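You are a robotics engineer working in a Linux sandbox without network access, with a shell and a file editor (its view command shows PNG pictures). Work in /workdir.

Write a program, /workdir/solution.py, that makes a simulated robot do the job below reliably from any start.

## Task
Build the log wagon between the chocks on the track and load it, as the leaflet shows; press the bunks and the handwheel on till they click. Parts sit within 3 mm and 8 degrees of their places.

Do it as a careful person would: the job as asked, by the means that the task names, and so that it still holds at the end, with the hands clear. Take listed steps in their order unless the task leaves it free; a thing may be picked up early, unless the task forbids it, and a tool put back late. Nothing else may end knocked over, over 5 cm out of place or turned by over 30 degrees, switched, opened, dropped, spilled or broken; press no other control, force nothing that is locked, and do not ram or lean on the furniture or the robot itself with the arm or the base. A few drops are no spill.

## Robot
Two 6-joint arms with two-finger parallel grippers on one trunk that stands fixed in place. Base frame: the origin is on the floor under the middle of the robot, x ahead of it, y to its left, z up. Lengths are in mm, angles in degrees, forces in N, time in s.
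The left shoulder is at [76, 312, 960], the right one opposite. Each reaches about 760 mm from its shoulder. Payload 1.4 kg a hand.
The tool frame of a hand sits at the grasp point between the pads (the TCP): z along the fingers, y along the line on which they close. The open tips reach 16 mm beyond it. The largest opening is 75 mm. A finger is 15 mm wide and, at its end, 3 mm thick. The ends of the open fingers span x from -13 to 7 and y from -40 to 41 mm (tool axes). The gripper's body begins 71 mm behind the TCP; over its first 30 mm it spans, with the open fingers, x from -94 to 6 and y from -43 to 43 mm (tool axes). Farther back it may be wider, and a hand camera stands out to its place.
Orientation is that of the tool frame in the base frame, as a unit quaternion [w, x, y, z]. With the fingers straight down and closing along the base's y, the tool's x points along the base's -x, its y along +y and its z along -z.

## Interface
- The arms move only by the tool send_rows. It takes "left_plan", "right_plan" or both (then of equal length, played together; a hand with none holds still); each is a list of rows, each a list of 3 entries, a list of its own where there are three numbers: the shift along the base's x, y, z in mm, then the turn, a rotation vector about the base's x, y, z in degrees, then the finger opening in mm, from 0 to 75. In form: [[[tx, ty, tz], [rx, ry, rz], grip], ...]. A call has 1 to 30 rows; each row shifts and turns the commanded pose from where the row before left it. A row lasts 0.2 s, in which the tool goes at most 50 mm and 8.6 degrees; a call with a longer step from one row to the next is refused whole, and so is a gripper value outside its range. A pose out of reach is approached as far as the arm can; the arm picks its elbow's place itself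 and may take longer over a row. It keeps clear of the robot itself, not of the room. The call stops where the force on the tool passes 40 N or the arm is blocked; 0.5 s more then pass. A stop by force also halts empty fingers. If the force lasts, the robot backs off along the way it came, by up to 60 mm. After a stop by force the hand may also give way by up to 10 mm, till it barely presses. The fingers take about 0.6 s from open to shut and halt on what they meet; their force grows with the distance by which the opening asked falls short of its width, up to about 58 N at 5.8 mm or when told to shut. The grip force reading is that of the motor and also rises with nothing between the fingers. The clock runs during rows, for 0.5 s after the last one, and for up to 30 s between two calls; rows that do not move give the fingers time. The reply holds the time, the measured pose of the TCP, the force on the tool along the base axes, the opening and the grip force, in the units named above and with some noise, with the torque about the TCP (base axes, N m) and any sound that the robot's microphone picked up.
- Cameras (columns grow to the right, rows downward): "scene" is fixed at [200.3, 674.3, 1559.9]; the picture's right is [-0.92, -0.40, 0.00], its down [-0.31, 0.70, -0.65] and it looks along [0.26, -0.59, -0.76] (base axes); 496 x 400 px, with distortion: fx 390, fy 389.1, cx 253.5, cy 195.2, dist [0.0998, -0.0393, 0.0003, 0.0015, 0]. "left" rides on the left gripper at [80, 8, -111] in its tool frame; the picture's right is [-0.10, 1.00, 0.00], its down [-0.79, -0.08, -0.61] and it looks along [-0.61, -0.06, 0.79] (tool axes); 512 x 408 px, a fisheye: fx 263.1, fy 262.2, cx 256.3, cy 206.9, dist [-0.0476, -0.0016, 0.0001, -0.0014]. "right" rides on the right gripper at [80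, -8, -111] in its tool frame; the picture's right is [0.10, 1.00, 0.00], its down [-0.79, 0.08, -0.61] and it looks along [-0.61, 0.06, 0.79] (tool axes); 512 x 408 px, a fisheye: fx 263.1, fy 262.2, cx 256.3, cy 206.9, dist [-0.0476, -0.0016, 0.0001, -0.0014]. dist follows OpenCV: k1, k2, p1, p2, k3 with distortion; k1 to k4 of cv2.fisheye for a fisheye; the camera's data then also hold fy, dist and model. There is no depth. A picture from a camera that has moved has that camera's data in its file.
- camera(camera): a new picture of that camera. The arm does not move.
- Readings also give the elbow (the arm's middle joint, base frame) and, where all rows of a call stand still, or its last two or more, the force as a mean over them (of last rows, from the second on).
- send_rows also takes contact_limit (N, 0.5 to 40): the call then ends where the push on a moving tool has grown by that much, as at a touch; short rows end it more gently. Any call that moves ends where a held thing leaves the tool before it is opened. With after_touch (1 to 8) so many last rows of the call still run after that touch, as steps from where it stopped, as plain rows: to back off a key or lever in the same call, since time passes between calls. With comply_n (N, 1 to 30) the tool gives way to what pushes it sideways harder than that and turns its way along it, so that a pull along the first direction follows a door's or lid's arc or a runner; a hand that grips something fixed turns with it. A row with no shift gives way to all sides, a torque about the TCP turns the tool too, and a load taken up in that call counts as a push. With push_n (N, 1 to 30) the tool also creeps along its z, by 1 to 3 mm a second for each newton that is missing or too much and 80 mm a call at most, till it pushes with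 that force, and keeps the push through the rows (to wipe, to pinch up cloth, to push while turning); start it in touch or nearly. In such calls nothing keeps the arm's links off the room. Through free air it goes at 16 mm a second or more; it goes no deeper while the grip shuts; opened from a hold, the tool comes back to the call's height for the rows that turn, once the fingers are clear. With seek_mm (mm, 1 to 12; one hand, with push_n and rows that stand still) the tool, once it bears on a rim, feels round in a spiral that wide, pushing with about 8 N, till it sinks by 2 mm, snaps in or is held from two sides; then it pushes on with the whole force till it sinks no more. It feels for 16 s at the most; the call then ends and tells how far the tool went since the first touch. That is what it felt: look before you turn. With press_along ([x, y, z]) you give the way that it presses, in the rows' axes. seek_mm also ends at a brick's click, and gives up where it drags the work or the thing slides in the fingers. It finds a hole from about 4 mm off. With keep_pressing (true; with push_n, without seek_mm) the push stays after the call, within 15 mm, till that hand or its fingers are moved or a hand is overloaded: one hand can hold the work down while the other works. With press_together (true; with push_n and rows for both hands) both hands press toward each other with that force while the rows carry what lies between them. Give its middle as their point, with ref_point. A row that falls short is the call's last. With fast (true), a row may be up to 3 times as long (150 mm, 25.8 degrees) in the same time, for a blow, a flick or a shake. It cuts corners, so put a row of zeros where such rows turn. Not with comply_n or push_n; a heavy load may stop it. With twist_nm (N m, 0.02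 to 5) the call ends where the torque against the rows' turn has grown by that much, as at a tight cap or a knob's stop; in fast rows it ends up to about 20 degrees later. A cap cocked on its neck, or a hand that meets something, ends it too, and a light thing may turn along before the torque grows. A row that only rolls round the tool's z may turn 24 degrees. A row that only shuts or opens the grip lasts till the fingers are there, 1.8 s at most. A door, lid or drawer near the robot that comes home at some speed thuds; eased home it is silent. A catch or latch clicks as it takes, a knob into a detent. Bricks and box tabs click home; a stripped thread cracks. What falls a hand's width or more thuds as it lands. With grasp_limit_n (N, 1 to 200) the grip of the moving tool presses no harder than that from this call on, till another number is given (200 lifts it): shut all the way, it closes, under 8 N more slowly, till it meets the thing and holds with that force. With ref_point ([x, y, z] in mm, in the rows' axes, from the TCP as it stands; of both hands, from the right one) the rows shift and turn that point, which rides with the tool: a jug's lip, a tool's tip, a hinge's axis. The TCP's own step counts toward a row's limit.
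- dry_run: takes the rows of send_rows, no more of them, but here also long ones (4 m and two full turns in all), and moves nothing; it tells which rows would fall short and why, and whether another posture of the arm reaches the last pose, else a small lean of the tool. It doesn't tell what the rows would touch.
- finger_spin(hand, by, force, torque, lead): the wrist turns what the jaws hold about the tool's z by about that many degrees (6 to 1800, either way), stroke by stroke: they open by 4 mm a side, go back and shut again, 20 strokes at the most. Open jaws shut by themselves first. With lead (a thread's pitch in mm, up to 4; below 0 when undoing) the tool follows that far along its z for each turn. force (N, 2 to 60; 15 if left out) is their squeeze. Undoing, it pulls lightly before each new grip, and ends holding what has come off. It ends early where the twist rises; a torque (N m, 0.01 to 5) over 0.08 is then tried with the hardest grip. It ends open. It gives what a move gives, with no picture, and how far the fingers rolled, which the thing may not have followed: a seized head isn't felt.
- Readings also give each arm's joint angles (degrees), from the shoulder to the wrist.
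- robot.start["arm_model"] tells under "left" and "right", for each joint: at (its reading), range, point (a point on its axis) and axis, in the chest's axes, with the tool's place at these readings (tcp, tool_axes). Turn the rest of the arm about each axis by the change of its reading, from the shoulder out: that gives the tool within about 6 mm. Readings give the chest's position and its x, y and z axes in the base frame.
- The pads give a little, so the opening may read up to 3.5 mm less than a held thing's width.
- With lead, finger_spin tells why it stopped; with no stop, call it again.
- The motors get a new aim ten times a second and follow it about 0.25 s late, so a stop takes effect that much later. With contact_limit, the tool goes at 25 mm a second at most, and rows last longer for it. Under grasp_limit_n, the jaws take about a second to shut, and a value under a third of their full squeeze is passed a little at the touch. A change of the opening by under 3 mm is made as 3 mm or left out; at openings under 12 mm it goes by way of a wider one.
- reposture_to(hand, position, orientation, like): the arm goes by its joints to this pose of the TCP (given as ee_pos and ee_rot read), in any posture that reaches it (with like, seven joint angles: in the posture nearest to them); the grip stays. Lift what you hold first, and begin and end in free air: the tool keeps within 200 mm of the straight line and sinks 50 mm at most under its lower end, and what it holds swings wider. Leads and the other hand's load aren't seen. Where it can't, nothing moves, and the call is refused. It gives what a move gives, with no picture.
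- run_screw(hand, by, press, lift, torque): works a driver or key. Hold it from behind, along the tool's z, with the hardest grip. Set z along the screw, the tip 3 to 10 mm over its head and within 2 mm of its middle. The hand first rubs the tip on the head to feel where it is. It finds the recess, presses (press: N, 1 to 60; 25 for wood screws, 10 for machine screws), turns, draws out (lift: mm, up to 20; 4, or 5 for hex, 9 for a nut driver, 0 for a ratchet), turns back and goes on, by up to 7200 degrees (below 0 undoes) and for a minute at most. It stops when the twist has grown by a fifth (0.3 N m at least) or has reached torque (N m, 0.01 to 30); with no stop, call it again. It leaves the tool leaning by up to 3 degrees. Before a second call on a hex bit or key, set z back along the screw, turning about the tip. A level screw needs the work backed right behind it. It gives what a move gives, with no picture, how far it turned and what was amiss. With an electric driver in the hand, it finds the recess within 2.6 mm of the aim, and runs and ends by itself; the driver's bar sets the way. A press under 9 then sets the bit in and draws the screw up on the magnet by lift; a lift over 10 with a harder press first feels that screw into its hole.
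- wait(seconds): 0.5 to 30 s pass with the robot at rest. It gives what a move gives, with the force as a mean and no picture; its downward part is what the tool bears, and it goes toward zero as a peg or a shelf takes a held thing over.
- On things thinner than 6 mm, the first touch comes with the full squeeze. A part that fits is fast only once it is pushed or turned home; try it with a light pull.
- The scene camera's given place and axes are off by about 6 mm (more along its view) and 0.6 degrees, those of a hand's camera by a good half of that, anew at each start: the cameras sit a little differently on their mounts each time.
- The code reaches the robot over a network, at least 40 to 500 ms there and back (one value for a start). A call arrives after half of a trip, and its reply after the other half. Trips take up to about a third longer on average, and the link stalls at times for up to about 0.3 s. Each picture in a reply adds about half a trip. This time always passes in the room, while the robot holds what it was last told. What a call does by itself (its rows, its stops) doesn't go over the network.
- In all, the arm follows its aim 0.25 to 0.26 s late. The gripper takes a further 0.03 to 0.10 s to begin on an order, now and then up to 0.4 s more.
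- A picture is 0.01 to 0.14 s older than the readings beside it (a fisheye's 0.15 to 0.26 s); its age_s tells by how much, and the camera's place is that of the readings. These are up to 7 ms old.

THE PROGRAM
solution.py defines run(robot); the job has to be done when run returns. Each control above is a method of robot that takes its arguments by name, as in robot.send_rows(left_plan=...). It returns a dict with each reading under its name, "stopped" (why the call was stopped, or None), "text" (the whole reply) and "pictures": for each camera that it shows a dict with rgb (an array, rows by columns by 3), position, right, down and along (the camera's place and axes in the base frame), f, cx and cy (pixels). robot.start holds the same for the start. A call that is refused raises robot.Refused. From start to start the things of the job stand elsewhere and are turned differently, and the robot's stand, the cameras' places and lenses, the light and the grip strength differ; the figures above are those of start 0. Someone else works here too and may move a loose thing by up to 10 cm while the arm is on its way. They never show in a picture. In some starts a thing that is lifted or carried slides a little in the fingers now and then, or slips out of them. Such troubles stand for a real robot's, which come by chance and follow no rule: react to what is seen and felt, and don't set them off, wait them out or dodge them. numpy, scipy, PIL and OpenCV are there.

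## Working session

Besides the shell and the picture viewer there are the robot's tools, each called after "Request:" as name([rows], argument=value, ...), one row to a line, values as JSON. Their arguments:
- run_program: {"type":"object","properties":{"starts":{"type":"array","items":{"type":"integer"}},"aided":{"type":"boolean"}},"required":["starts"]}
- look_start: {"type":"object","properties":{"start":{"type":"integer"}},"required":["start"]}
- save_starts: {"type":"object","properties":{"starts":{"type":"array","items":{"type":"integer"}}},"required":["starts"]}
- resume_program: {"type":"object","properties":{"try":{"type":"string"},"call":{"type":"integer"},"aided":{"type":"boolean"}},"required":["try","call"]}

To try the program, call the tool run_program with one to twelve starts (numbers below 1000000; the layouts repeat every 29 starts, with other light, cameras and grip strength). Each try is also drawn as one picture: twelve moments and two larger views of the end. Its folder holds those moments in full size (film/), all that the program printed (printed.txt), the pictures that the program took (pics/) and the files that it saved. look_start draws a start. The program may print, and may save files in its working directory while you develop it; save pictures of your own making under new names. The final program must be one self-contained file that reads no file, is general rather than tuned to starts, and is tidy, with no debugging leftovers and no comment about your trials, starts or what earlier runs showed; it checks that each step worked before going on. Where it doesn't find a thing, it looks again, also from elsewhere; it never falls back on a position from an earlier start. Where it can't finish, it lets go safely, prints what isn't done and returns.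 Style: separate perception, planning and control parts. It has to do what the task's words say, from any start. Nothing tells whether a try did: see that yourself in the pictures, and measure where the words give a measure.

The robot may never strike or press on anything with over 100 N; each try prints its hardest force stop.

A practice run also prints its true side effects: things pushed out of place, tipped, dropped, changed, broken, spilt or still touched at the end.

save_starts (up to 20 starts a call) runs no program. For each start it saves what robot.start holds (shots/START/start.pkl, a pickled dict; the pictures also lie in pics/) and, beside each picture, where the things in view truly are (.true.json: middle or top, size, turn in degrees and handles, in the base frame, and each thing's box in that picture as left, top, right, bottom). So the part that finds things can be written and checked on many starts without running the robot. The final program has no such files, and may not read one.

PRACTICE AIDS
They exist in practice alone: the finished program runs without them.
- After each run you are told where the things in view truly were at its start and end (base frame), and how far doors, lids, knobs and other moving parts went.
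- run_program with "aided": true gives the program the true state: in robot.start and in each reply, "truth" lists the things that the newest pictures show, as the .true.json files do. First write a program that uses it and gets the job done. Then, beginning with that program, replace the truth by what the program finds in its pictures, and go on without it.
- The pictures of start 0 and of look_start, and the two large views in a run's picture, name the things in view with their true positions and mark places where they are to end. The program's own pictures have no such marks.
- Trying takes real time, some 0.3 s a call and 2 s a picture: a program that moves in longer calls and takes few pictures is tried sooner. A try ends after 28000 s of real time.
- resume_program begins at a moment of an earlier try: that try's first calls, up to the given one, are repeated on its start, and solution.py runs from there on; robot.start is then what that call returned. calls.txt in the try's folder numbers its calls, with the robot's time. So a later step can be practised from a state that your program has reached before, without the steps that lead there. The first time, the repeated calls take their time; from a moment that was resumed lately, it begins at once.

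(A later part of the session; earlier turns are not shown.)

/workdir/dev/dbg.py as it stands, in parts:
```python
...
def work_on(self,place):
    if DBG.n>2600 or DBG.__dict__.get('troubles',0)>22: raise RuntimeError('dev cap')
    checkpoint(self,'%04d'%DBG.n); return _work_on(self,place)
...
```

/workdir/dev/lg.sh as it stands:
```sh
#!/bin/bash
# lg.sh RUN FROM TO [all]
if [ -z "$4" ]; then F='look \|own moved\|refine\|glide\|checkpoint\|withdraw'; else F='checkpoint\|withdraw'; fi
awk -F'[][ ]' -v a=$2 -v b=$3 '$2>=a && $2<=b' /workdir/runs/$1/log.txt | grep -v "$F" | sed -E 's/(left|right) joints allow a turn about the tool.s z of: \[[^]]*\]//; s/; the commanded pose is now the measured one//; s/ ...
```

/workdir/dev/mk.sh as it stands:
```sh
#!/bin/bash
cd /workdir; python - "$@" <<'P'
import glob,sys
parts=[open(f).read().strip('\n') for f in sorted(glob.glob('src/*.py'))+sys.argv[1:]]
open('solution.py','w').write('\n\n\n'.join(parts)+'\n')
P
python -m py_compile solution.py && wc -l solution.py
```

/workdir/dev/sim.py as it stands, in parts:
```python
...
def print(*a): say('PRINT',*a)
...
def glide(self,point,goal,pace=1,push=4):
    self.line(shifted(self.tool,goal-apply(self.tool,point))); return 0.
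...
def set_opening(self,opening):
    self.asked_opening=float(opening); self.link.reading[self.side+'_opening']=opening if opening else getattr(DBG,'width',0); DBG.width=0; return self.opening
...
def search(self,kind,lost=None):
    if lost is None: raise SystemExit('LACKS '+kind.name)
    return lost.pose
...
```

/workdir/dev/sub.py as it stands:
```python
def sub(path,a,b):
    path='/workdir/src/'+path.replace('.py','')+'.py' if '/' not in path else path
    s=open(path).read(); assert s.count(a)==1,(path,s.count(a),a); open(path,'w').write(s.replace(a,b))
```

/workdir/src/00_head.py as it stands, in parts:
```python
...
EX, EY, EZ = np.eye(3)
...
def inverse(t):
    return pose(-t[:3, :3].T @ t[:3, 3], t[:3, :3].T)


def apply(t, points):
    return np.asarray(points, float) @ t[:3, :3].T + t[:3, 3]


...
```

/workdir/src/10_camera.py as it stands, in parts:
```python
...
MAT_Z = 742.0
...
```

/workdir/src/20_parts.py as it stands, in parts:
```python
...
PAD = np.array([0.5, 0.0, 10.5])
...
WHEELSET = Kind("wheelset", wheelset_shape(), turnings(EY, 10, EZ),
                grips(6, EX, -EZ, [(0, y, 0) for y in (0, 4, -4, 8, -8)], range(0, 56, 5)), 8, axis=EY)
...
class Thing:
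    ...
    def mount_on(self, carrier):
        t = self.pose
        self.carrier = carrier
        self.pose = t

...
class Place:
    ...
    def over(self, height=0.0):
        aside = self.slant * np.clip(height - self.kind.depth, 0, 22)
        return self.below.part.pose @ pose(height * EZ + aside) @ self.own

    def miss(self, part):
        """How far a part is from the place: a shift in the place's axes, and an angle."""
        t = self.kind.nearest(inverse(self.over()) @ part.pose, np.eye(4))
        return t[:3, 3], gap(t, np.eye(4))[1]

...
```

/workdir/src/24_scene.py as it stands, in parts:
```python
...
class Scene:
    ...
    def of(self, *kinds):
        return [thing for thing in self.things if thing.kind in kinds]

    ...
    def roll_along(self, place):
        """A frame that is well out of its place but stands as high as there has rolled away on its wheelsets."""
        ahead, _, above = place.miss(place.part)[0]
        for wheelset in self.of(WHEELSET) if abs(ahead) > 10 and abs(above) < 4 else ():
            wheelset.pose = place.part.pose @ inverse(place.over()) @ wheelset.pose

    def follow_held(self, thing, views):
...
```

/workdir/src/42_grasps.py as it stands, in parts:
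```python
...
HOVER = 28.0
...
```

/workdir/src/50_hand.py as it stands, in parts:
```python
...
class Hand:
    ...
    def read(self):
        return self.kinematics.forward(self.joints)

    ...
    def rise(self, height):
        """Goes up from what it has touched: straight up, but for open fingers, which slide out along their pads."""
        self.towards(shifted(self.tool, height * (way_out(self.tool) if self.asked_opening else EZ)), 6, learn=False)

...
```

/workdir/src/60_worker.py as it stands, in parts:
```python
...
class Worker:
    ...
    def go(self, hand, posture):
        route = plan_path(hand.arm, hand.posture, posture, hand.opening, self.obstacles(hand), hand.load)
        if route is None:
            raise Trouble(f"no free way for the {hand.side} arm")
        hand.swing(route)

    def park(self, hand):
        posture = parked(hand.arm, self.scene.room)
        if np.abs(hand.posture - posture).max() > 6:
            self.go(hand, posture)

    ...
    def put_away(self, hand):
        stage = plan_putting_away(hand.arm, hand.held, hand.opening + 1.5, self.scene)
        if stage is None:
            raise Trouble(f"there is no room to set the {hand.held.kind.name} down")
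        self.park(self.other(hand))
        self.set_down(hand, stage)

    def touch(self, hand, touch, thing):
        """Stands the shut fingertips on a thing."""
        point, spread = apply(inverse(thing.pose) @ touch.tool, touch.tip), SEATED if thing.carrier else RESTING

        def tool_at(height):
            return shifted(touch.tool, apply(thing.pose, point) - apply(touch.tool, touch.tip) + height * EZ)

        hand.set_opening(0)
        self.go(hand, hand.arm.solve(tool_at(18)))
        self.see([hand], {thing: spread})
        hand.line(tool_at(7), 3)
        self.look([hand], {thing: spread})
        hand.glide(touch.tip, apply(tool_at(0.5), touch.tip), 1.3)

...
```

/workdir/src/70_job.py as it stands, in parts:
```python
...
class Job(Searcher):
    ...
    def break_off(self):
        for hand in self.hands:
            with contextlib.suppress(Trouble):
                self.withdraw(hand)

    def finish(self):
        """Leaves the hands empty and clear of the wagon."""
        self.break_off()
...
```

```bash
cd /workdir && grep -n -A75 "^class Place" src/20_parts.py; grep -n -A32 "^def wagon_places" src/20_parts.py; grep -nE "^(LOG|STAKE|BUNK) ?=|LOG_|TOLERANCE" src/*.py | head -20; W=170 dev/lg.sh 077_start257 1080 1102 a | tail -32
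```

```text
234:class Place:
235-    """Where a part belongs, on the part in the place below. Its way there is straight down, or slants at first."""
236-
237-    def __init__(self, name, kind, below, own, slant=(0, 0, 0), entry=20.0):
238-        self.name, self.kind, self.below, self.own, self.part = name, kind, below, own, None
239-        self.slant, self.entry = np.array(slant, float), kind.depth + entry
240-        self.snaps, self.clicked, self.tries, self.end_play = kind in (BUNK, HANDWHEEL), False, 0, TOLERANCE
241-
242-    def over(self, height=0.0):
243-        aside = self.slant * np.clip(height - self.kind.depth, 0, 22)
244-        return self.below.part.pose @ pose(height * EZ + aside) @ self.own
245-
246-    def miss(self, part):
247-        """How far a part is from the place: a shift in the place's axes, and an angle."""
248-        t = self.kind.nearest(inverse(self.over()) @ part.pose, np.eye(4))
249-        return t[:3, 3], gap(t, np.eye(4))[1]
250-
251-    def holds(self, part):
252-        """Whether a part is in the place; one that snaps in may still have to be pressed home."""
253-        shift, angle = self.miss(part)
254-        shift[2] -= np.clip(shift[2], 0, self.snaps * (self.kind.depth - 4.5))
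255-        return np.linalg.norm(shift) < TOLERANCE and abs(shift[0]) < self.end_play and angle < 10
256-
257-    def blocked_by(self, thing):
258-        """Whether a thing lies in the place or in the last of the way there."""
259-        shape, skin = self.kind.shape, apply(thing.pose, thing.kind.shape.skin)
260-        return any(min(shape.body.at(t).distance(skin).min(), thing.solids.distance(apply(t, shape.skin)).min()) < -2
261-                   for t in map(self.over, (0, 5, 12)))
262-
263-    def take_in(self, part):
264-        self.part = part
265-        part.mount_on(self.below.part)
266-        part.pose = self.kind.nearest(part.pose, self.over())
267-
268-    @property
269-    def filled(self):
270-        return self.part is not None and (self.clicked or self.holds(self.part))
271-
272-    @property
273-    def done(self):
274-        return self.clicked if self.snaps else self.filled
275-
276-
277-def place_of(landmark):
278-    place = Place(landmark.kind.name, landmark.kind, None, landmark.pose)
279-    place.part = landmark
280-    return place
281-
282-
283-def rack_places(board):
284-    return [Place("borrowed stake", STAKE, place_of(board), hole) for hole in stake_holes()]
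285-
286-
287-def wagon_places(track):
288-    """The places of the leaflet's steps, in their order; x runs along the track to the right, y away from the robot."""
289-    ground, ends, rows = place_of(track), {"left": -1, "right": 1}, {"far": 1, "near": -1}
290-    wheelsets = [Place(f"{end} wheelset", WHEELSET, ground, pose((s * AXLE_X, 0, AXLE_Z))) for end, s in ends.items()]
291-    frame = Place("frame", FRAME, ground, pose((0, 0, AXLE_Z - SEAT_Z)))
292-    couplers = [Place(f"{end} coupler", COUPLER, frame, flat_pose(s * 125.5, 0, 22, 90 - 90 * s), (0.25 * s, 0, 0))
293-                for end, s in ends.items()]
294-    bunks = [Place(f"{end} bunk", BUNK, frame, pose((s * AXLE_X, 0, DECK_Z))) for end, s in ends.items()]
295-    handwheel = Place("handwheel", HANDWHEEL, frame, pose((*STAFF, 64)))
296-    stakes = [Place(f"{row} stake of the {bunk.name}", STAKE, bunk, pose((0, 35 * s, 4.3)))
297-              for row, s in rows.items() for bunk in bunks[::-1]]
298-    logs = [Place(f"{row} log", LOG, frame, pose((0, 15.4 * s, 70)), (0, -0.35 * s, 0), 48) for row, s in rows.items()]
299-    logs.append(Place("top log", LOG, frame, pose((0, 0, 95.7))))
300-    return [*wheelsets, frame, *couplers, *bunks, handwheel, *stakes, *logs]
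287:def wagon_places(track):
288-    """The places of the leaflet's steps, in their order; x runs along the track to the right, y away from the robot."""
289-    ground, ends, rows = place_of(track), {"left": -1, "right": 1}, {"far": 1, "near": -1}
290-    wheelsets = [Place(f"{end} wheelset", WHEELSET, ground, pose((s * AXLE_X, 0, AXLE_Z))) for end, s in ends.items()]
291-    frame = Place("frame", FRAME, ground, pose((0, 0, AXLE_Z - SEAT_Z)))
292-    couplers = [Place(f"{end} coupler", COUPLER, frame, flat_pose(s * 125.5, 0, 22, 90 - 90 * s), (0.25 * s, 0, 0))
293-                for end, s in ends.items()]
294-    bunks = [Place(f"{end} bunk", BUNK, frame, pose((s * AXLE_X, 0, DECK_Z))) for end, s in ends.items()]
295-    handwheel = Place("handwheel", HANDWHEEL, frame, pose((*STAFF, 64)))
296-    stakes = [Place(f"{row} stake of the {bunk.name}", STAKE, bunk, pose((0, 35 * s, 4.3)))
297-              for row, s in rows.items() for bunk in bunks[::-1]]
298-    logs = [Place(f"{row} log", LOG, frame, pose((0, 15.4 * s, 70)), (0, -0.35 * s, 0), 48) for row, s in rows.items()]
299-    logs.append(Place("top log", LOG, frame, pose((0, 0, 95.7))))
300-    return [*wheelsets, frame, *couplers, *bunks, handwheel, *stakes, *logs]
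src/20_parts.py:11:TOLERANCE = 3.1
src/20_parts.py:164:LOG_BOARD = Kind("log board", log_board_shape(), turnings(EZ, 180))
src/20_parts.py:165:LANDMARKS = (TRACK, FRAME_BOARD, LOG_BOARD, LEAFLET)
src/20_parts.py:178:BUNK = Kind("bunk", bunk_shape(), turnings(EZ, 180), depth=8, centre=(0, 0, 7),
src/20_parts.py:187:STAKE = Kind("stake", stake_shape(), turnings(EZ, 10), depth=9, centre=(0, 0, 30), axis=EZ, rests=[(EX, 90, 90, 0)],
src/20_parts.py:192:LOG = Kind("log", log_shape(), turnings(EX, 10, EZ),
src/20_parts.py:240:        self.snaps, self.clicked, self.tries, self.end_play = kind in (BUNK, HANDWHEEL), False, 0, TOLERANCE
src/20_parts.py:255:        return np.linalg.norm(shift) < TOLERANCE and abs(shift[0]) < self.end_play and angle < 10
src/22_find.py:94:    LOG_BOARD: Look(6, edging(110, 145, 8) + [(edging(98, 133, 8)[1][0], "board", 0.5)], stances(LEVEL, 3, 180),
src/61_search.py:11:    KIT = {FRAME_BOARD: 1, FRAME: 1, STAKE: 4, COUPLER: 2, HANDWHEEL: 1, LOG_BOARD: 1, LOG: 3, BUNK: 2, WHEELSET: 2}
1082 look 1082 left share 0.00 innov [ 0.07 0.13 -0.04 -0.01 0. -0.01] doubt 0.42
1082 log 0.51/129 0.66/41 own moved [ 0.74 1.79 -1.87 -0.02 1.04 0.56] at [558.24 103.64 870.27]
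1082 log 0.64/80 0.73/68 own moved [-0.25 -0.79 0.29 -0.02 0.25 0.43] at [543.11 106.18 844.7 ]
1082 log 0.69/55 0.00/0 own moved [ 0.08 -0.03 -0. -0. -0.12 0.31] at [574.33 104.16 844.49]
1082 frame 0.00/0 0.69/495 own moved [ 0.04 -0.06 0.01 -0.05 0.08 0.02] at [557.02 104.76 774.17]
1082 run RESULT top log [1.31 1.84 0.39] 0.6
1088 look 1087 left share 0.96 innov [ 0.39 -0.12 0.18 -0.02 -0.1 -0.05] doubt 0.35
1088 look 1088 right share 0.87 innov [-1.11 0.68 0.01 -0.05 -0.02 0.32] doubt 0.82
1088 frame 0.75/378 0.71/85 own moved [ 0.25 -0.79 -0.13 -0.13 -0.17 0.08] at [556.21 104.38 774.05]
1088 stake 0.61/16 0.60/35 own moved [ 0.31 2.9 -0.27 -0.69 0.09 -0.02] at [593.81 156.25 818.5 ]
1088 stake 0.45/62 0.64/62 own moved [ 0.35 -0.01 0.02 -0.12 0.29 0. ] at [520.85 156.07 818.57]
1088 coupler 0.66/129 0.45/7 own moved [-1.15 -0.36 -0.33 0.24 0.04 -0.91] at [554.78 229.67 795.73]
1088 log 0.68/121 0.54/19 own moved [ 0.07 0.06 -0.12 -0.01 -0.24 -0.68] at [542.51 105.9 844.49]
1088 log 0.73/155 0.60/98 own moved [ 0.91 0.89 -0.17 0. -0.26 -0.69] at [558.54 102.63 870. ]
1088 log 0.81/81 0.00/0 own moved [ 0.09 -0.47 -0.02 -0. 0. -0.68] at [573.21 103.92 844.32]
1094 look 1093 left share 0.95 innov [-0.7 -0.31 0.67 0.04 -0.08 -0.12] doubt 0.50
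1094 look 1094 right share 0.89 innov [ 1.27 -0.45 1.56 0.23 -0.04 -0.03] doubt 0.74
1094 frame 0.66/45 0.69/227 own moved [-0.01 -0.28 0.25 -0.31 0.13 0.05] at [555.98 104.38 774.31]
1094 stake 0.60/46 0.59/51 own moved [-0.23 2.28 0.51 -1.03 -0.08 -0. ] at [593.41 53.02 820.52]
1094 stake 0.62/62 0.73/62 own moved [ 0.2 0.1 0.01 0.03 0.08 -0. ] at [521.24 51.93 819.89]
1094 coupler 0.58/16 0.76/89 own moved [-0.14 0.39 -0.44 -0.07 0.11 -0.53] at [557.11 -20.08 796.08]
1094 log 0.47/20 0.71/81 own moved [ 1. 0.28 -0.21 -0. 0.23 0.02] at [542.95 104.73 844.62]
1094 log 0.68/52 0.59/136 own moved [-0.78 -0.12 -0.1 -0. 0.33 0.23] at [558.7 103.18 870.13]
1094 log 0.00/0 0.73/93 own moved [-0.2 -0.02 0.01 0. 0.05 1.01] at [573.34 103.97 844.49]
1094 handwheel 0.48/111 0.71/141 own moved [ 0.19 0.91 -0.86 -0.07 -0.06 0. ] at [530.69 5.46 838.36]
1094 review None
1097 look 1097 left share 0.95 innov [ 0.37 0.67 -0.35 0. -0.09 -0.02] doubt 0.70
1099 look 1099 left share 0.95 innov [ 0.22 0.79 0.29 -0.08 -0.06 0.12] doubt 0.64
1101 look 1101 left share 0.86 innov [ 0.23 0.26 0.05 0.01 -0.08 0.03] doubt 1.12
1101 search [591.18 156.4 819.26]
1102 PRINT The wagon is built and loaded.
1102 PRINT calls 1102 cpu 271
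```

```bash
cd /workdir && python3 - <<'P'
import re,glob,numpy as np,collections
fin=collections.defaultdict(list)
for f in sorted(glob.glob('runs/07[467]_start*/log.txt')):
    last={}; fr=None; logs=[]
    for l in open(f):
        m=re.search(r'RESULT (.*?) \[(.*?)\] (\S+)',l)
        if m: last[m[1]]=(np.array(m[2].split(),float),float(m[3]))
    for k,v in last.items(): fin[k].append((np.linalg.norm(v[0]),*np.abs(v[0]),v[1],f[5:17]))
for k,v in fin.items():
    a=np.array([x[:5] for x in v]); worst=v[int(a[:,0].argmax())][5]
    print('%-32s n%d dist med %.1f max %.1f | x %.1f y %.1f z %.1f ang %.1f'%(k,len(v),np.median(a[:,0]),*a.max(0)),worst)
P
W=170 dev/lg.sh 077_start249 596 612 a | tail -22
```

```text
left wheelset                    n36 dist med 0.8 max 1.4 | x 0.8 y 1.0 z 1.0 ang 1.3 074_start174
right wheelset                   n36 dist med 0.7 max 1.3 | x 1.0 y 1.0 z 0.7 ang 1.5 077_start253
frame                            n36 dist med 0.8 max 1.8 | x 1.2 y 1.7 z 0.8 ang 0.9 074_start222
left coupler                     n36 dist med 0.9 max 8.1 | x 2.0 y 0.8 z 7.9 ang 7.9 074_start222
borrowed stake                   n12 dist med 0.4 max 0.7 | x 0.5 y 0.5 z 0.5 ang 0.6 074_start177
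right coupler                    n36 dist med 0.7 max 1.7 | x 1.3 y 1.4 z 0.7 ang 8.4 074_start152
left bunk                        n36 dist med 0.3 max 0.7 | x 0.3 y 0.4 z 0.6 ang 1.1 074_start152
right bunk                       n36 dist med 0.4 max 0.8 | x 0.5 y 0.8 z 0.6 ang 1.1 074_start222
handwheel                        n36 dist med 1.4 max 3.8 | x 2.4 y 3.3 z 1.7 ang 8.4 074_start184
far stake of the right bunk      n36 dist med 0.6 max 1.1 | x 0.5 y 0.5 z 1.0 ang 0.7 074_start222
far stake of the left bunk       n36 dist med 0.7 max 1.2 | x 0.7 y 0.4 z 1.1 ang 0.7 074_start152
near stake of the right bunk     n36 dist med 0.7 max 1.0 | x 0.6 y 0.5 z 0.9 ang 0.7 074_start193
near stake of the left bunk      n36 dist med 0.7 max 1.0 | x 0.8 y 0.5 z 0.9 ang 0.8 074_start222
far log                          n36 dist med 1.0 max 2.8 | x 1.3 y 2.8 z 0.6 ang 0.8 076_start246
near log                         n36 dist med 1.0 max 3.0 | x 1.6 y 2.7 z 0.9 ang 1.0 077_start257
top log                          n36 dist med 1.1 max 3.5 | x 1.3 y 2.3 z 3.3 ang 2.8 077_start254
598 glide left left 0.0 off [-0.57 0.62] F [-1.1 0.5 0.2] 4 calls
601 glide left left -0.2 off [0.02 0.28] F [-4.4 3.5 -0.3] 3 calls
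601 align [-0.28 0.02 10.31] 0.7
606 glide left left 2.7 off [ 4.98 -3.57] F [ 2.7 -1.6 5.9] 5 calls
608 look 607 left share 0.94 innov [ 2.61 3.12 0.26 0.13 -0.21 0.56] doubt 0.29
608 look 608 right share 0.76 innov [-0.05 -0.29 -0.26 -0.05 0.06 -0.05] doubt 0.35
608 stake 0.61/52 0.74/41 own moved [ 0.45 0.03 -0.2 -0.09 0.5 0.06] at [523.08 -7.76 828.44]
608 frame MISSING 0.18/252 0.25/471 own moved [0. 0. 0. 0. 0. 0.] at [480.5 43.68 774.37]
608 bunk MISSING 0.16/108 0.17/105 own moved [ 0. 0. 0. -0. 0. -0.] at [480.41 -8.34 815.82]
608 PRINT far stake of the right bunk: the frame is not where it was
```

```bash
cd /workdir && python3 - <<'P'
import re,glob,numpy as np,collections
st=collections.defaultdict(list)
for f in sorted(glob.glob('runs/07[467]_start*/log.txt')):
    cur=None; al=None; gl=None
    for l in open(f):
        m=re.search(r'^\[(\d+).* PLAN (.*?) \[.*\] (left|right) cost .* put \[(.*?)\].*stage (\S+)',l)
        if m: cur=(m[2],m[3],m[4]) if m[5]=='None' else None; al=None
        if not cur or 'stake' not in cur[0]: continue
        m=re.search(r'^\[(\d+).* align \[(.*?)\]',l)
        if m: al=(m[1],np.array(m[2].split(),float)); gl=None
        m=re.search(r'glide \w+ left (\S+) off \[(.*?)\] F \[(.*?)\]',l)
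        if m and al and gl is None: gl=(float(m[1]),np.array(m[2].split(),float),np.array(m[3].split(),float))
        m=re.search(r' lower 5.5 \[(.*?)\]',l); p='PRINT' in l
        if (m or p) and al and gl:
            lo=np.array(m[1].split(),float) if m else None
            st[cur[0]].append((f[5:17],al[0],cur[1],cur[2],al[1],gl,lo)); al=None
for k,v in st.items():
    bad=[x for x in v if x[6] is None or x[6][2]>7.2]
    ok=np.array([x[6] for x in v if x[6] is not None and x[6][2]<=7.2])
    print(k,len(v),'bad',len(bad),'ok mean',ok.mean(0).round(2),'sd',ok.std(0).round(2),'Fz>3:',sum(x[5][2][2]>3 for x in v))
    for x in bad: print('    ',x[0],x[1],x[2],x[3],'align',x[4],'glide',x[5][0],x[5][1],x[5][2],'low',x[6])
P
```

```text
far stake of the right bunk 42 bad 6 ok mean [0.07 0.09 5.19] sd [0.24 0.28 0.81] Fz>3: 4
     074_start152 847 left  0.64 -0.11 -0.76 align [ 0.16 -0.28  8.82] glide 1.4 [0.29 0.19] [0.9 0.1 1.6] low [0.12 0.38 7.46]
     074_start193 691 left  0.54 -0.46 -0.71 align [ 0.11 -0.35  9.79] glide 4.2 [ 0.26 -0.38] [ 1.6 -0.4  2.4] low [-0.12  0.48  9.42]
     076_start236 562 left  0.13  0.11 -0.99 align [-0.49 -0.64  8.95] glide 3.5 [-0.09 -0.31] [ 2.8 -2.4  5.5] low [ 0.16 -0.04  9.5 ]
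     076_start236 602 left  0.13  0.11 -0.99 align [-0.14  0.05 10.05] glide -0.0 [ 8.81 -1.19] [ 4.4 -1.7  9.5] low None
     076_start238 562 left  0.38 -0.33 -0.86 align [ 0.2   0.18 14.86] glide 4.6 [ 4.83 -0.94] [ 5.8 -1.   6.9] low None
     077_start249 601 left  0.25 -0.44 -0.86 align [-0.28  0.02 10.31] glide 2.7 [ 4.98 -3.57] [ 2.7 -1.6  5.9] low None
far stake of the left bunk 41 bad 5 ok mean [-0.04 -0.06  4.87] sd [0.35 0.31 1.4 ] Fz>3: 4
     074_start152 911 left  0.49 -0.29 -0.82 align [-0.35  0.22 10.78] glide 2.1 [ 3.57 -0.32] [ 5.3 -0.6  3.9] low [-1.14  0.05  9.27]
     074_start177 804 left  0.6  -0.22 -0.77 align [-0.17 -0.2  10.05] glide 3.0 [ 4.   -1.18] [ 4.8 -2.5  3.2] low None
     076_start231 708 left  0.11  0.13 -0.99 align [-0.22 -0.42 10.51] glide 4.1 [ 1.68 -0.62] [ 3.5 -2.2  4.6] low [0.55 1.2  9.65]
     076_start231 725 left  0.11  0.13 -0.99 align [ 0.1  -0.17  9.27] glide 2.3 [-0.34 -0.12] [-0.9  0.4  5.4] low [ 0.41 -0.08  9.33]
     076_start245 750 left  0.25 -0.43 -0.87 align [-0.01  0.36  9.7 ] glide -0.5 [ 0.38 -1.05] [2.  0.  0.9] low [-0.29  0.28  8.03]
near stake of the right bunk 41 bad 5 ok mean [-0.05  0.21  4.92] sd [0.47 0.32 1.41] Fz>3: 2
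     074_start177 895 left  0.49 -0.3  -0.81 align [-0.31 -0.63 10.06] glide 4.6 [ 0.98 -0.66] [ 2.9 -2.4  3.9] low [0.86 1.13 9.21]
     074_start197 867 left  0.32 -0.56 -0.76 align [ 0.13 -0.66 10.67] glide 6.8 [ 0.37 -0.45] [ 3.4 -2.1  2.1] low [ 0.3   0.25 11.84]
     076_start244 705 left  0.03 -0.16 -0.99 align [-0.43 -0.54  9.74] glide 3.5 [-0.3  -0.49] [-2.7  1.5  1.6] low [-0.03 -0.8   9.47]
     077_start248 687 left  0.26 -0.23 -0.94 align [ 0.04  0.27 10.68] glide 4.5 [ 0.01 -0.41] [-2.6  2.1  3. ] low [-1.13 -0.74  9.87]
     077_start253 775 left -0.01 -0.34 -0.94 align [-0.12 -0.03  9.43] glide 1.8 [ 0.68 -0.09] [ 2.4 -0.9  7.5] low [-1.58  1.31  9.  ]
near stake of the left bunk 42 bad 6 ok mean [-0.19  0.06  4.73] sd [0.76 0.32 1.07] Fz>3: 5
     074_start164 830 left  0.32 -0.11 -0.94 align [-0.06 -0.11 10.2 ] glide 5.2 [ 0.62 -0.25] [ 4.1 -2.   1.5] low [-0.45  0.14  9.71]
     076_start230 750 left  0.16  0.03 -0.99 align [ 0.08 -0.32  9.68] glide 2.4 [-0.59  0.27] [0.  0.1 7.3] low [-0.63  0.    9.37]
     076_start234 711 left  0.12 -0.14 -0.98 align [ 0.14 -0.75 10.42] glide 4.1 [-0.91  0.05] [-1.2  0.   7.8] low [-0.48 -0.7  10.14]
     076_start241 679 left  0.06  0.16 -0.99 align [-0.02 -0.63 10.79] glide 4.2 [-0.69  0.05] [-5.1  1.7  4.5] low [-0.31 -1.06 10.29]
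     077_start254 992 left  0.03 -0.16 -0.99 align [-0.14  0.05 10.75] glide 1.7 [ 0.27 -0.17] [ 2.6 -0.2 10.7] low [0.27 1.07 9.54]
     077_start257 889 left  0.12 -0.33 -0.94 align [-0.28 -0.08  9.14] glide 2.9 [-0.08  0.39] [ 2.6 -1.4  8.1] low [-0.77  0.31  9.82]
```

```bash
cd /workdir && cat dev/res.sh; tail -12 runs/075_start164/solution.py; sed -i 's/if DBG.n>2600 or/if DBG.n>getattr(DBG,"cap",2600) or/' dev/dbg.py; grep -n "dev cap" dev/dbg.py
```

```text
#!/bin/bash
# dev/res.sh RUN CALL [python statement instead of fill+finish]
cd /workdir; body="${3:-w.fill(); w.finish(); print('The wagon' if all(p.done for p in w.places) else 'Not done')}"
cat > /tmp/main.py <<P
def run(robot):
    DBG.robot=robot; w=restore(robot,'../$1/cp_$(printf %04d $2).pkl'); w.link.reading=robot.start; save_lens(robot)
    try: $body
    except Exception: say(traceback.format_exc()); print('CRASH',traceback.format_exc()[-300:])
P
dev/mk.sh dev/dbg.py /tmp/main.py
    return r
def push(w,length):
    frame=w.scene.of(FRAME)[0]; h=w.left; w.park(w.right); kept=frame.pose.copy()
    t=plan_touch(h.arm,apply(frame.pose,(10,-19,46)),w.scene.room+w.scene.solids())
    w.touch(h,t,frame); h.line(shifted(h.tool,-13*EZ),3,learn=False)
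    h.line(shifted(h.tool,frame.pose[:3,0]*(27+length)),3,learn=False); say('PUSHED',h.force); h.line(shifted(h.tool,-frame.pose[:3,0]*8),3,learn=False); h.rise(70); w.park(h)


def run(robot):
    DBG.robot=robot; w=restore(robot,'../074_start164/cp_0504.pkl'); w.link.reading=robot.start; save_lens(robot)
    try: push(w,62); w.fill(); w.finish(); print('The wagon' if all(p.done for p in w.places) else 'Not done')
    except Exception: say(traceback.format_exc()); print('CRASH',traceback.format_exc()[-300:])
110:    if DBG.n>getattr(DBG,"cap",2600) or DBG.__dict__.get('troubles',0)>22: raise RuntimeError('dev cap')
```

```bash
cd /workdir && dev/res.sh 074_start164 504 "DBG.cap=1750; push(w,62); w.fill(); w.finish(); print('The wagon' if all(p.done for p in w.places) else 'Not done')"
```

```text
3379 solution.py
```

Request:
resume_program(try="074_start164", call=504)

```text
start 164: the program ran to its end; ended at 1719 s after 441 calls; force stops 0; side effects: wa frame is still touched; picture: runs/078_start164/film.png
truly, at the start (base frame, mm): wheelset middle [421.0, -128.0, 764.0], turned 0.0 degrees; wheelset middle [458.0, -215.0, 768.0], turned -89.0 degrees; wagon frame middle [560.0, 365.0, 785.0], turned 2.0 degrees; knuckle coupler middle [586.0, 270.0, 756.0], turned 93.0 degrees; knuckle coupler middle [638.0, 292.0, 756.0], turned -86.0 degrees; stake middle [441.0, 273.0, 783.0], turned -88.0 degrees; stake middle [478.0, 274.0, 783.0], turned -88.0 degrees; stake middle [515.0, 275.0, 783.0], turned -88.0 degrees; stake middle [552.0, 276.0, 783.0], turned -88.0 degrees; log middle [654.0, -226.0, 765.0], turned -89.0 degrees; log middle [598.0, -227.0, 765.0], turned -89.0 degrees; log middle [542.0, -228.0, 765.0], turned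 -89.0 degrees; log bunk middle [459.0, -269.0, 757.0], turned -89.0 degrees; log bunk middle [416.0, -355.0, 755.0], turned 169.0 degrees; brake handwheel middle [679.0, 220.0, 748.0], turned 70.0 degrees; wheel and log board middle [540.0, -228.0, 748.0], turned -89.0 degrees
truly, at the end (base frame, mm): wheelset middle [584.0, 102.0, 784.0], turned 90.0 degrees; wheelset middle [584.0, -81.0, 784.0], turned -87.0 degrees; wagon frame middle [583.0, 49.0, 890.0], turned -91.0 degrees; knuckle coupler middle [581.0, 119.0, 766.0], turned 84.0 degrees; knuckle coupler middle [569.0, -132.0, 759.0], turned 26.0 degrees; stake middle [441.0, 273.0, 783.0], turned -88.0 degrees; stake middle [478.0, 274.0, 783.0], turned -88.0 degrees; stake middle [515.0, 275.0, 783.0], turned -88.0 degrees; stake middle [552.0, 276.0, 783.0], turned -88.0 degrees; log middle [654.0, -225.0, 765.0], turned -89.0 degrees; log middle [599.0, -227.0, 765.0], turned -89.0 degrees; log middle [543.0, -228.0, 765.0], turned -89.0 degrees; log bunk middle [424.0, 57.0, 749.0], turned 30.0 degrees; log bunk middle [583.0, 102.0, 897.0], turned -90.0 degrees; brake handwheel middle [679.0, 220.0, 748.0], turned 70.0 degrees; chocked track middle [585.0, 50.0, 758.0], turned -90.0 degrees
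Not done
```

```bash
cd /workdir; grep -E "PRINT|PLAN|PUSHED|search|RESULT|>>|set_down|put_away|Traceback" runs/078_start164/log.txt | cut -c1-175 | uniq | head -80
```

```text
[519 2s] PUSHED [-6.4  5.7 -0.1]
[523 2s] PLAN right bunk [ 443.58 -267.37  757.  ] right cost 1.5 take [ 0.64  0.03 -0.77] 34 put [ 0.64  0.   -0.77] 26 stage None 0.1s
[542 5s] PRINT right bunk: the frame is not where it was
[557 21s]    search [568.81 -28.95 767.96]
[572 23s]    set_down None
[572 23s]    put_away None
[579 25s]    search [407.99  58.55 742.  ]
[579 25s] PLAN BLOCKERS frame [('frame', array([568.75, -24.25, 803.15]))]
[579 25s] PLAN frame [568.75 -24.25 803.15] left cost 2.8 take [ 0.02 -0.84 -0.54] 30 put [-0.   -0.77 -0.64] 22 stage None 0.1s
[585 26s] PRINT frame: the frame is not where it was
[593 30s]    search [569.05 -28.86 767.67]
[593 30s] PLAN BLOCKERS frame [('frame', array([568.93, -24.23, 802.87]))]
[593 31s] PLAN frame [568.93 -24.23 802.87] left cost 5.8 take [ 0.02 -0.84 -0.54] 30 put [-0.   -0.77 -0.64] 22 stage None 0.4s
[600 32s] PRINT frame: the frame is not where it was
[608 36s]    search [568.99 -28.88 767.65]
[608 37s] PLAN BLOCKERS frame [('frame', array([568.9 , -24.26, 802.85]))]
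[608 37s] PLAN frame [568.9  -24.26 802.85] left cost 8.8 take [ 0.02 -0.84 -0.54] 30 put [-0.   -0.77 -0.64] 22 stage None 0.6s
[684 61s] PRINT frame: the frame is not where it was
[698 72s]    search [569.26  54.22 766.89]
[698 72s] PLAN BLOCKERS frame [('frame', array([569.34,  48.94, 802.  ]))]
[698 73s] PLAN frame [569.34  48.94 802.  ] right cost 8.2 take [ 0.    0.9  -0.45] 30 put [ 0.03  0.82 -0.57] 22 stage None 0.5s
[767 90s] PRINT frame: the frame is not where it was
[781 101s]    search [568.57  54.49 766.88]
[781 102s] PLAN BLOCKERS frame [('frame', array([568.65,  49.17, 801.98]))]
[781 102s] PLAN frame [568.65  49.17 801.98] right cost 12.2 take [ 0.01  0.9  -0.44] 30 put [ 0.03  0.82 -0.57] 22 stage None 0.5s
[894 136s] PRINT frame: the frame is not where it was
[908 145s]    search [568.73  54.57 766.74]
[908 146s] PLAN BLOCKERS frame [('frame', array([568.81,  49.24, 801.84]))]
[908 146s] PLAN frame [568.81  49.24 801.84] left cost 11.0 take [-0.   -0.66 -0.75] 30 put [-0.   -0.77 -0.64] 22 stage None 0.4s
[915 147s] PRINT frame: the frame is not where it was
[922 151s]    search [568.73  54.52 767.06]
[922 152s] PLAN BLOCKERS frame [('frame', array([568.79,  49.21, 802.16]))]
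[922 152s] PLAN frame [568.79  49.21 802.16] left cost 15.9 take [-0.   -0.66 -0.75] 30 put [-0.   -0.77 -0.64] 22 stage None 0.5s
[937 157s] PRINT frame: the frame is not where it was
[943 160s] PRINT frame: the frame is not where it was
[944 160s] PRINT frame: there is no room to set the frame down
[944 161s] PRINT frame: there is no room to set the frame down
[945 161s] PRINT Not done
```

View /workdir/runs/078_start164/film.png

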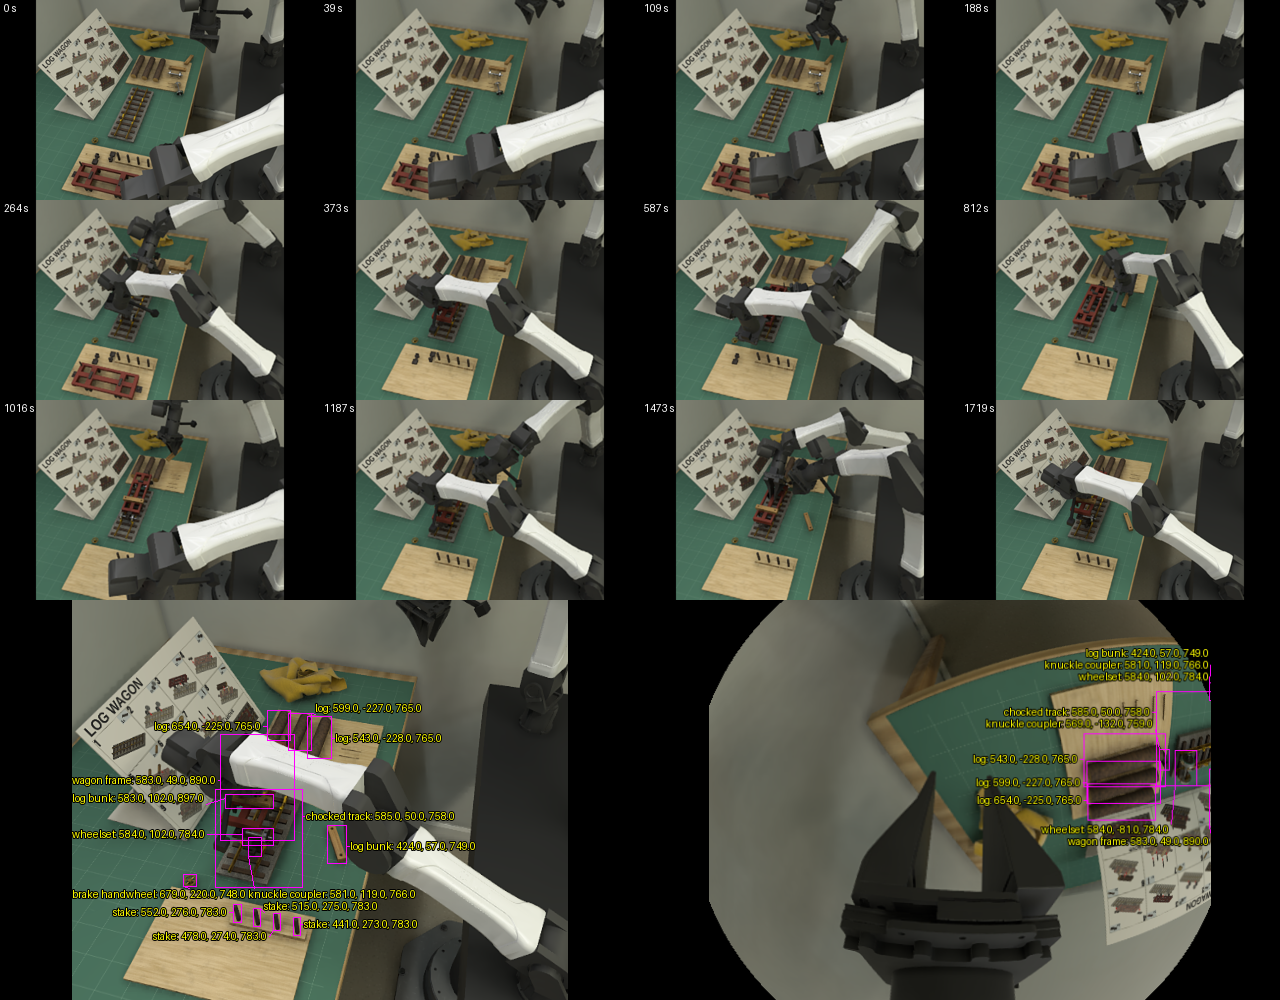

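```bash
cd /workdir && grep -n -B1 -A22 "^def stages" src/42_grasps.py; grep -n -A24 "^def plan_putting_away" src/42_grasps.py; grep -n -A48 "^class Thing" src/20_parts.py
```

```text
104-
105:def stages(kind, spots, obstacles, rests):
106-    """Ways to set a part down on the mat at one of the spots, clear of the obstacles."""
107-    for spot, rest in itertools.product(spots, rests):
108-        seen = []
109-        for yaw in range(0, 360, 30):
110-            released, settled = (flat_pose(*spot, MAT_Z, yaw) @ t for t in rest)
111-            if all(gap(kind.nearest(released, other), other)[1] > 5 for other in seen):
112-                seen.append(released)
113-                if obstacles.distance(apply(settled, kind.shape.skin)).min() > 14:
114-                    yield Rest(released, settled)
115-
116-
117-def as_it_lies(part):
118-    """The part's kind with rough grips, which pinch it whichever way it is turned, and with its present rest."""
119-    kind, hull = copy.copy(part.kind), apply(part.pose, part.kind.shape.hull) - part.centre
120-    kind.symmetries, kind.axis, kind.grips = np.eye(4)[None], None, []
121-    kind.rests = [Rest(kind.lying(part.pose[:3, :3], 2), kind.lying(part.pose[:3, :3]))]
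122-    for closing in turns(EZ, np.radians(range(0, 360, 15))) @ EY:
123-        low, high = np.sort(hull @ closing)[[0, -1]]
124-        middle = part.centre + closing * (low + high) / 2
125-        points = middle + np.outer((0, 2.5, 4.5), EZ)
126-        ways = grips(high - low, closing, -EZ, points, LEANS, fitting=False, cost=(high - low) / 10)
127-        kind.grips += [grip._replace(pose=inverse(part.pose) @ grip.pose, rough=True) for grip in ways if grip.width < 62]
193:def plan_putting_away(arm, part, width, scene):
194-    """A stage on which an arm can let go of the part that it holds: upright, or else just as it is held."""
195-    kind, spots, taken, obstacles = part.kind, scene.free_spots(part), scene.taken(part), scene.room + scene.solids(part)
196-    options = sorted(stages(kind, spots, taken, kind.rests), key=lambda stage: -stage.released[2, 2])
197-    options += stages(kind, spots, taken, [Rest(*[kind.lying(part.pose[:3, :3], 5)] * 2)])
198-    holds = ((plan_release(arm, part, width, stage.released, obstacles), stage) for stage in options)
199-    best = min(itertools.islice((pair for pair in holds if pair[0]), 6), key=lambda pair: pair[0].cost, default=None)
200-    return best and best[1]
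196:class Thing:
197-    """A thing in the room. One that sits on another goes along with it."""
198-
199-    def __init__(self, kind, t):
200-        self.kind, self.carrier = kind, None
201-        self.doubted = self.inspected = self.lost = False
202-        self.pose = t
203-
204-    @property
205-    def pose(self):
206-        return self.own if self.carrier is None else self.carrier.pose @ self.own
207-
208-    @pose.setter
209-    def pose(self, t):
210-        self.own = t if self.carrier is None else inverse(self.carrier.pose) @ t
211-
212-    @property
213-    def centre(self):
214-        return apply(self.pose, self.kind.centre)
215-
216-    @property
217-    def solids(self):
218-        return self.kind.shape.body.at(self.pose)
219-
220-    @property
221-    def toppled(self):
222-        """Whether it lies on another side than its foot; which one, only a close look tells."""
223-        return len(self.kind.rests) > 1 and self.pose[2, 2] < 0.8
224-
225-    def mount_on(self, carrier):
226-        t = self.pose
227-        self.carrier = carrier
228-        self.pose = t
229-
230-    def rides_on(self, other):
231-        return self is other or isinstance(self.carrier, Thing) and self.carrier.rides_on(other)
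232-
233-
234-class Place:
235-    """Where a part belongs, on the part in the place below. Its way there is straight down, or slants at first."""
236-
237-    def __init__(self, name, kind, below, own, slant=(0, 0, 0), entry=20.0):
238-        self.name, self.kind, self.below, self.own, self.part = name, kind, below, own, None
239-        self.slant, self.entry = np.array(slant, float), kind.depth + entry
240-        self.snaps, self.clicked, self.tries, self.end_play = kind in (BUNK, HANDWHEEL), False, 0, TOLERANCE
241-
242-    def over(self, height=0.0):
243-        aside = self.slant * np.clip(height - self.kind.depth, 0, 22)
244-        return self.below.part.pose @ pose(height * EZ + aside) @ self.own
```

```bash
cd /workdir && cp -r src dev/src_bak12 && python3 - <<'P'
exec(open('/workdir/dev/sub.py').read())
sub('24_scene','''        """A frame that is well out of its place but stands as high as there has rolled away on its wheelsets."""
        ahead, _, above = place.miss(place.part)[0]
        for wheelset in self.of(WHEELSET) if abs(ahead) > 10 and abs(above) < 4 else ():
            wheelset.pose = place.part.pose @ inverse(place.over()) @ wheelset.pose
''','''        """A frame well out of its place puts its wheelsets in doubt; if it stands as high as there, they have rolled along."""
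        ahead, _, above = place.miss(place.part)[0]
        for wheelset in self.of(WHEELSET) if abs(ahead) > 10 or above < -4 else ():
            wheelset.doubted = True
            if abs(above) < 4:
                wheelset.pose = place.part.pose @ inverse(place.over()) @ wheelset.pose
''')
sub('70_job','''        for hand in self.hands:
            with contextlib.suppress(Trouble):
                if hand.held:
                    self.put_away(hand)
                self.park(hand)
''','''        for hand, get_rid in itertools.product(self.hands, (self.put_away, self.leave)):
            with contextlib.suppress(Trouble):
                if hand.held:
                    get_rid(hand)
        for hand in self.hands:
            with contextlib.suppress(Trouble):
                self.park(hand)
''')
sub('60_worker','''    def touch(self, hand, touch, thing):
''','''    def leave(self, hand):
        """Lets the held part down where it is, till it rests on something, and lets go."""
        height = apply(hand.tool, hand.load)[:, 2].min() - MAT_Z
        with contextlib.suppress(Trouble):
            hand.glide(PAD, apply(hand.tool, PAD) - height * EZ, 2.5)
        hand.held.mount_on(None)
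        hand.held = None
        hand.set_opening(hand.opening + 10)
        hand.rise(HOVER)

    def touch(self, hand, touch, thing):
''')
P
dev/res.sh 074_start164 504 "DBG.cap=1750; push(w,62); w.fill(); w.finish(); print('The wagon' if all(p.done for p in w.places) else 'Not done')"; python3 dev/unused.py | tail -3
```

```text
3393 solution.py
default never overridden Scene free_spots count
long lines []
Counter({110: 106, 120: 56, 130: 3})
```

Request:
resume_program(try="074_start164", call=504)

```text
start 164: the program ran to its end; ended at 1349 s after 186 calls; force stops 0; side effects: none; picture: runs/079_start164/film.png
truly, at the start (base frame, mm): wheelset middle [421.0, -128.0, 764.0], turned 0.0 degrees; wheelset middle [458.0, -215.0, 768.0], turned -89.0 degrees; wagon frame middle [560.0, 365.0, 785.0], turned 2.0 degrees; knuckle coupler middle [586.0, 270.0, 756.0], turned 93.0 degrees; knuckle coupler middle [638.0, 292.0, 756.0], turned -86.0 degrees; stake middle [441.0, 273.0, 783.0], turned -88.0 degrees; stake middle [478.0, 274.0, 783.0], turned -88.0 degrees; stake middle [515.0, 275.0, 783.0], turned -88.0 degrees; stake middle [552.0, 276.0, 783.0], turned -88.0 degrees; log middle [654.0, -226.0, 765.0], turned -89.0 degrees; log middle [598.0, -227.0, 765.0], turned -89.0 degrees; log middle [542.0, -228.0, 765.0], turned -89.0 degrees; log bunk middle [459.0, -269.0, 757.0], turned -89.0 degrees; log bunk middle [416.0, -355.0, 755.0], turned 169.0 degrees; brake handwheel middle [679.0, 220.0, 748.0], turned 70.0 degrees; wheel and log board middle [540.0, -228.0, 748.0], turned -89.0 degrees
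truly, at the end (base frame, mm): wheelset middle [585.0, 102.0, 784.0], turned 90.0 degrees; wheelset middle [584.0, -79.0, 784.0], turned -89.0 degrees; wagon frame middle [585.0, 47.0, 802.0], turned -90.0 degrees; knuckle coupler middle [582.0, 118.0, 766.0], turned 83.0 degrees; knuckle coupler middle [587.0, -141.0, 770.0], turned 113.0 degrees; stake middle [441.0, 273.0, 783.0], turned -88.0 degrees; stake middle [478.0, 274.0, 783.0], turned -88.0 degrees; stake middle [515.0, 275.0, 783.0], turned -88.0 degrees; stake middle [552.0, 276.0, 783.0], turned -88.0 degrees; log middle [654.0, -225.0, 765.0], turned -89.0 degrees; log middle [599.0, -227.0, 765.0], turned -89.0 degrees; log middle [543.0, -228.0, 765.0], turned -89.0 degrees; log bunk middle [425.0, 56.0, 749.0], turned 30.0 degrees; log bunk middle [585.0, 97.0, 823.0], turned -90.0 degrees; brake handwheel middle [679.0, 220.0, 748.0], turned 70.0 degrees; wagon frame board middle [561.0, 325.0, 752.0], turned -88.0 degrees
Not done
```

```bash
cd /workdir; grep -E "PRINT|PLAN|PUSHED|search|RESULT|>>|set_down|put_away|Traceback" runs/079_start164/log.txt | cut -c1-175 | uniq -c | head -50; grep -E "glide" runs/079_start164/log.txt | tail -3
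```

```text
      1 [519 1s] PUSHED [-6.6  5.8 -0.4]
      1 [522 1s] PLAN right bunk [ 443.58 -267.37  757.  ] right cost 1.5 take [ 0.64  0.03 -0.77] 34 put [ 0.64  0.   -0.77] 26 stage None 0.1s
      1 [540 4s] PRINT right bunk: the frame is not where it was
      1 [555 23s]    search [568.51 -26.92 768.06]
      1 [561 26s]    search [569.96  -1.12 784.16]
      1 [567 28s]    search [569.4  103.56 782.87]
      1 [583 29s]    set_down None
      1 [583 29s]    put_away None
      1 [590 31s]    search [409.2   58.34 742.  ]
      1 [590 31s] PLAN BLOCKERS frame [('frame', array([568.42, -22.2 , 803.25]))]
      1 [590 31s] PLAN frame [568.42 -22.2  803.25] left cost 2.7 take [ 0.03 -0.84 -0.54] 30 put [-0.   -0.77 -0.64] 22 stage None 0.1s
      1 [640 47s] PRINT frame: the frame is not where it was
      1 [654 58s]    search [569.58  54.59 766.58]
      1 [682 80s]    search [568.75 -76.93 783.51]
      1 [689 83s]    search [570.88 103.82 781.62]
      1 [689 83s] PLAN BLOCKERS right wheelset [('frame', array([569.59,  49.26, 801.68]))]
      1 [689 88s] PRINT right wheelset: no hand has room to put it in
      1 [689 88s] PLAN BLOCKERS right wheelset [('frame', array([569.59,  49.26, 801.68]))]
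      1 [689 92s] PRINT right wheelset: no hand has room to put it in
      1 [689 92s] PLAN BLOCKERS right wheelset [('frame', array([569.59,  49.26, 801.68]))]
      1 [689 97s] PRINT right wheelset: no hand has room to put it in
      1 [689 97s] PLAN BLOCKERS right wheelset [('frame', array([569.59,  49.26, 801.68]))]
      1 [689 102s] PRINT right wheelset: no hand has room to put it in
      1 [689 102s] PLAN BLOCKERS right wheelset [('frame', array([569.59,  49.26, 801.68]))]
      1 [689 107s] PRINT right wheelset: no hand has room to put it in
      1 [689 107s] PLAN BLOCKERS right wheelset [('frame', array([569.59,  49.26, 801.68]))]
      1 [689 112s] PRINT right wheelset: no hand has room to put it in
      1 [689 112s] PLAN BLOCKERS right wheelset [('frame', array([569.59,  49.26, 801.68]))]
      1 [689 117s] PRINT right wheelset: no hand has room to put it in
      1 [689 117s] PLAN BLOCKERS right wheelset [('frame', array([569.59,  49.26, 801.68]))]
      1 [689 121s] PRINT right wheelset: no hand has room to put it in
      1 [689 121s] PLAN BLOCKERS right wheelset [('frame', array([569.59,  49.26, 801.68]))]
      1 [689 126s] PRINT right wheelset: no hand has room to put it in
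      1 [689 126s] PLAN BLOCKERS right wheelset [('frame', array([569.59,  49.26, 801.68]))]
      1 [689 131s] PRINT right wheelset: no hand has room to put it in
      1 [689 131s] PLAN BLOCKERS right wheelset [('frame', array([569.59,  49.26, 801.68]))]
      1 [689 136s] PRINT right wheelset: no hand has room to put it in
      1 [689 136s] PLAN BLOCKERS right wheelset [('frame', array([569.59,  49.26, 801.68]))]
      1 [689 140s] PRINT right wheelset: no hand has room to put it in
      1 [689 140s] PLAN BLOCKERS right wheelset [('frame', array([569.59,  49.26, 801.68]))]
      1 [689 145s] PRINT right wheelset: no hand has room to put it in
      1 [689 145s] PLAN BLOCKERS right wheelset [('frame', array([569.59,  49.26, 801.68]))]
      1 [689 150s] PRINT right wheelset: no hand has room to put it in
      1 [689 150s] PLAN BLOCKERS right wheelset [('frame', array([569.59,  49.26, 801.68]))]
      1 [689 154s] PRINT right wheelset: no hand has room to put it in
      1 [689 154s] PLAN BLOCKERS right wheelset [('frame', array([569.59,  49.26, 801.68]))]
      1 [689 159s] PRINT right wheelset: no hand has room to put it in
      1 [690 159s] PRINT Not done
[617 39s]      glide left left -0.1 off [-0.68 -0.13] F [ 3.9 -1.1 -1.1] 6 calls
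[626 39s]      glide left left -0.1 off [ 0.39 -0.12] F [-6.5  1.5 -0.4] 9 calls
[634 42s]      glide left left 8.4 off [-0.8  -1.48] F [5.6 0.4 4.7] 6 calls
```

```bash
cd /workdir && dev/res.sh 074_start164 504 "p=w.next_place(); part,tr=w.plan(p,w.loose(p.kind)); h=w.right; w.park(w.left); w.take(h,part,tr.take); h.rise(60); w.go(h,h.arm.solve(shifted(h.tool,np.array([-20.,250,0])))); globals().update(plan_putting_away=lambda *a:None); w.finish(); say('END',h.held,h.opening,part.centre)"
```

```text
3393 solution.py
```

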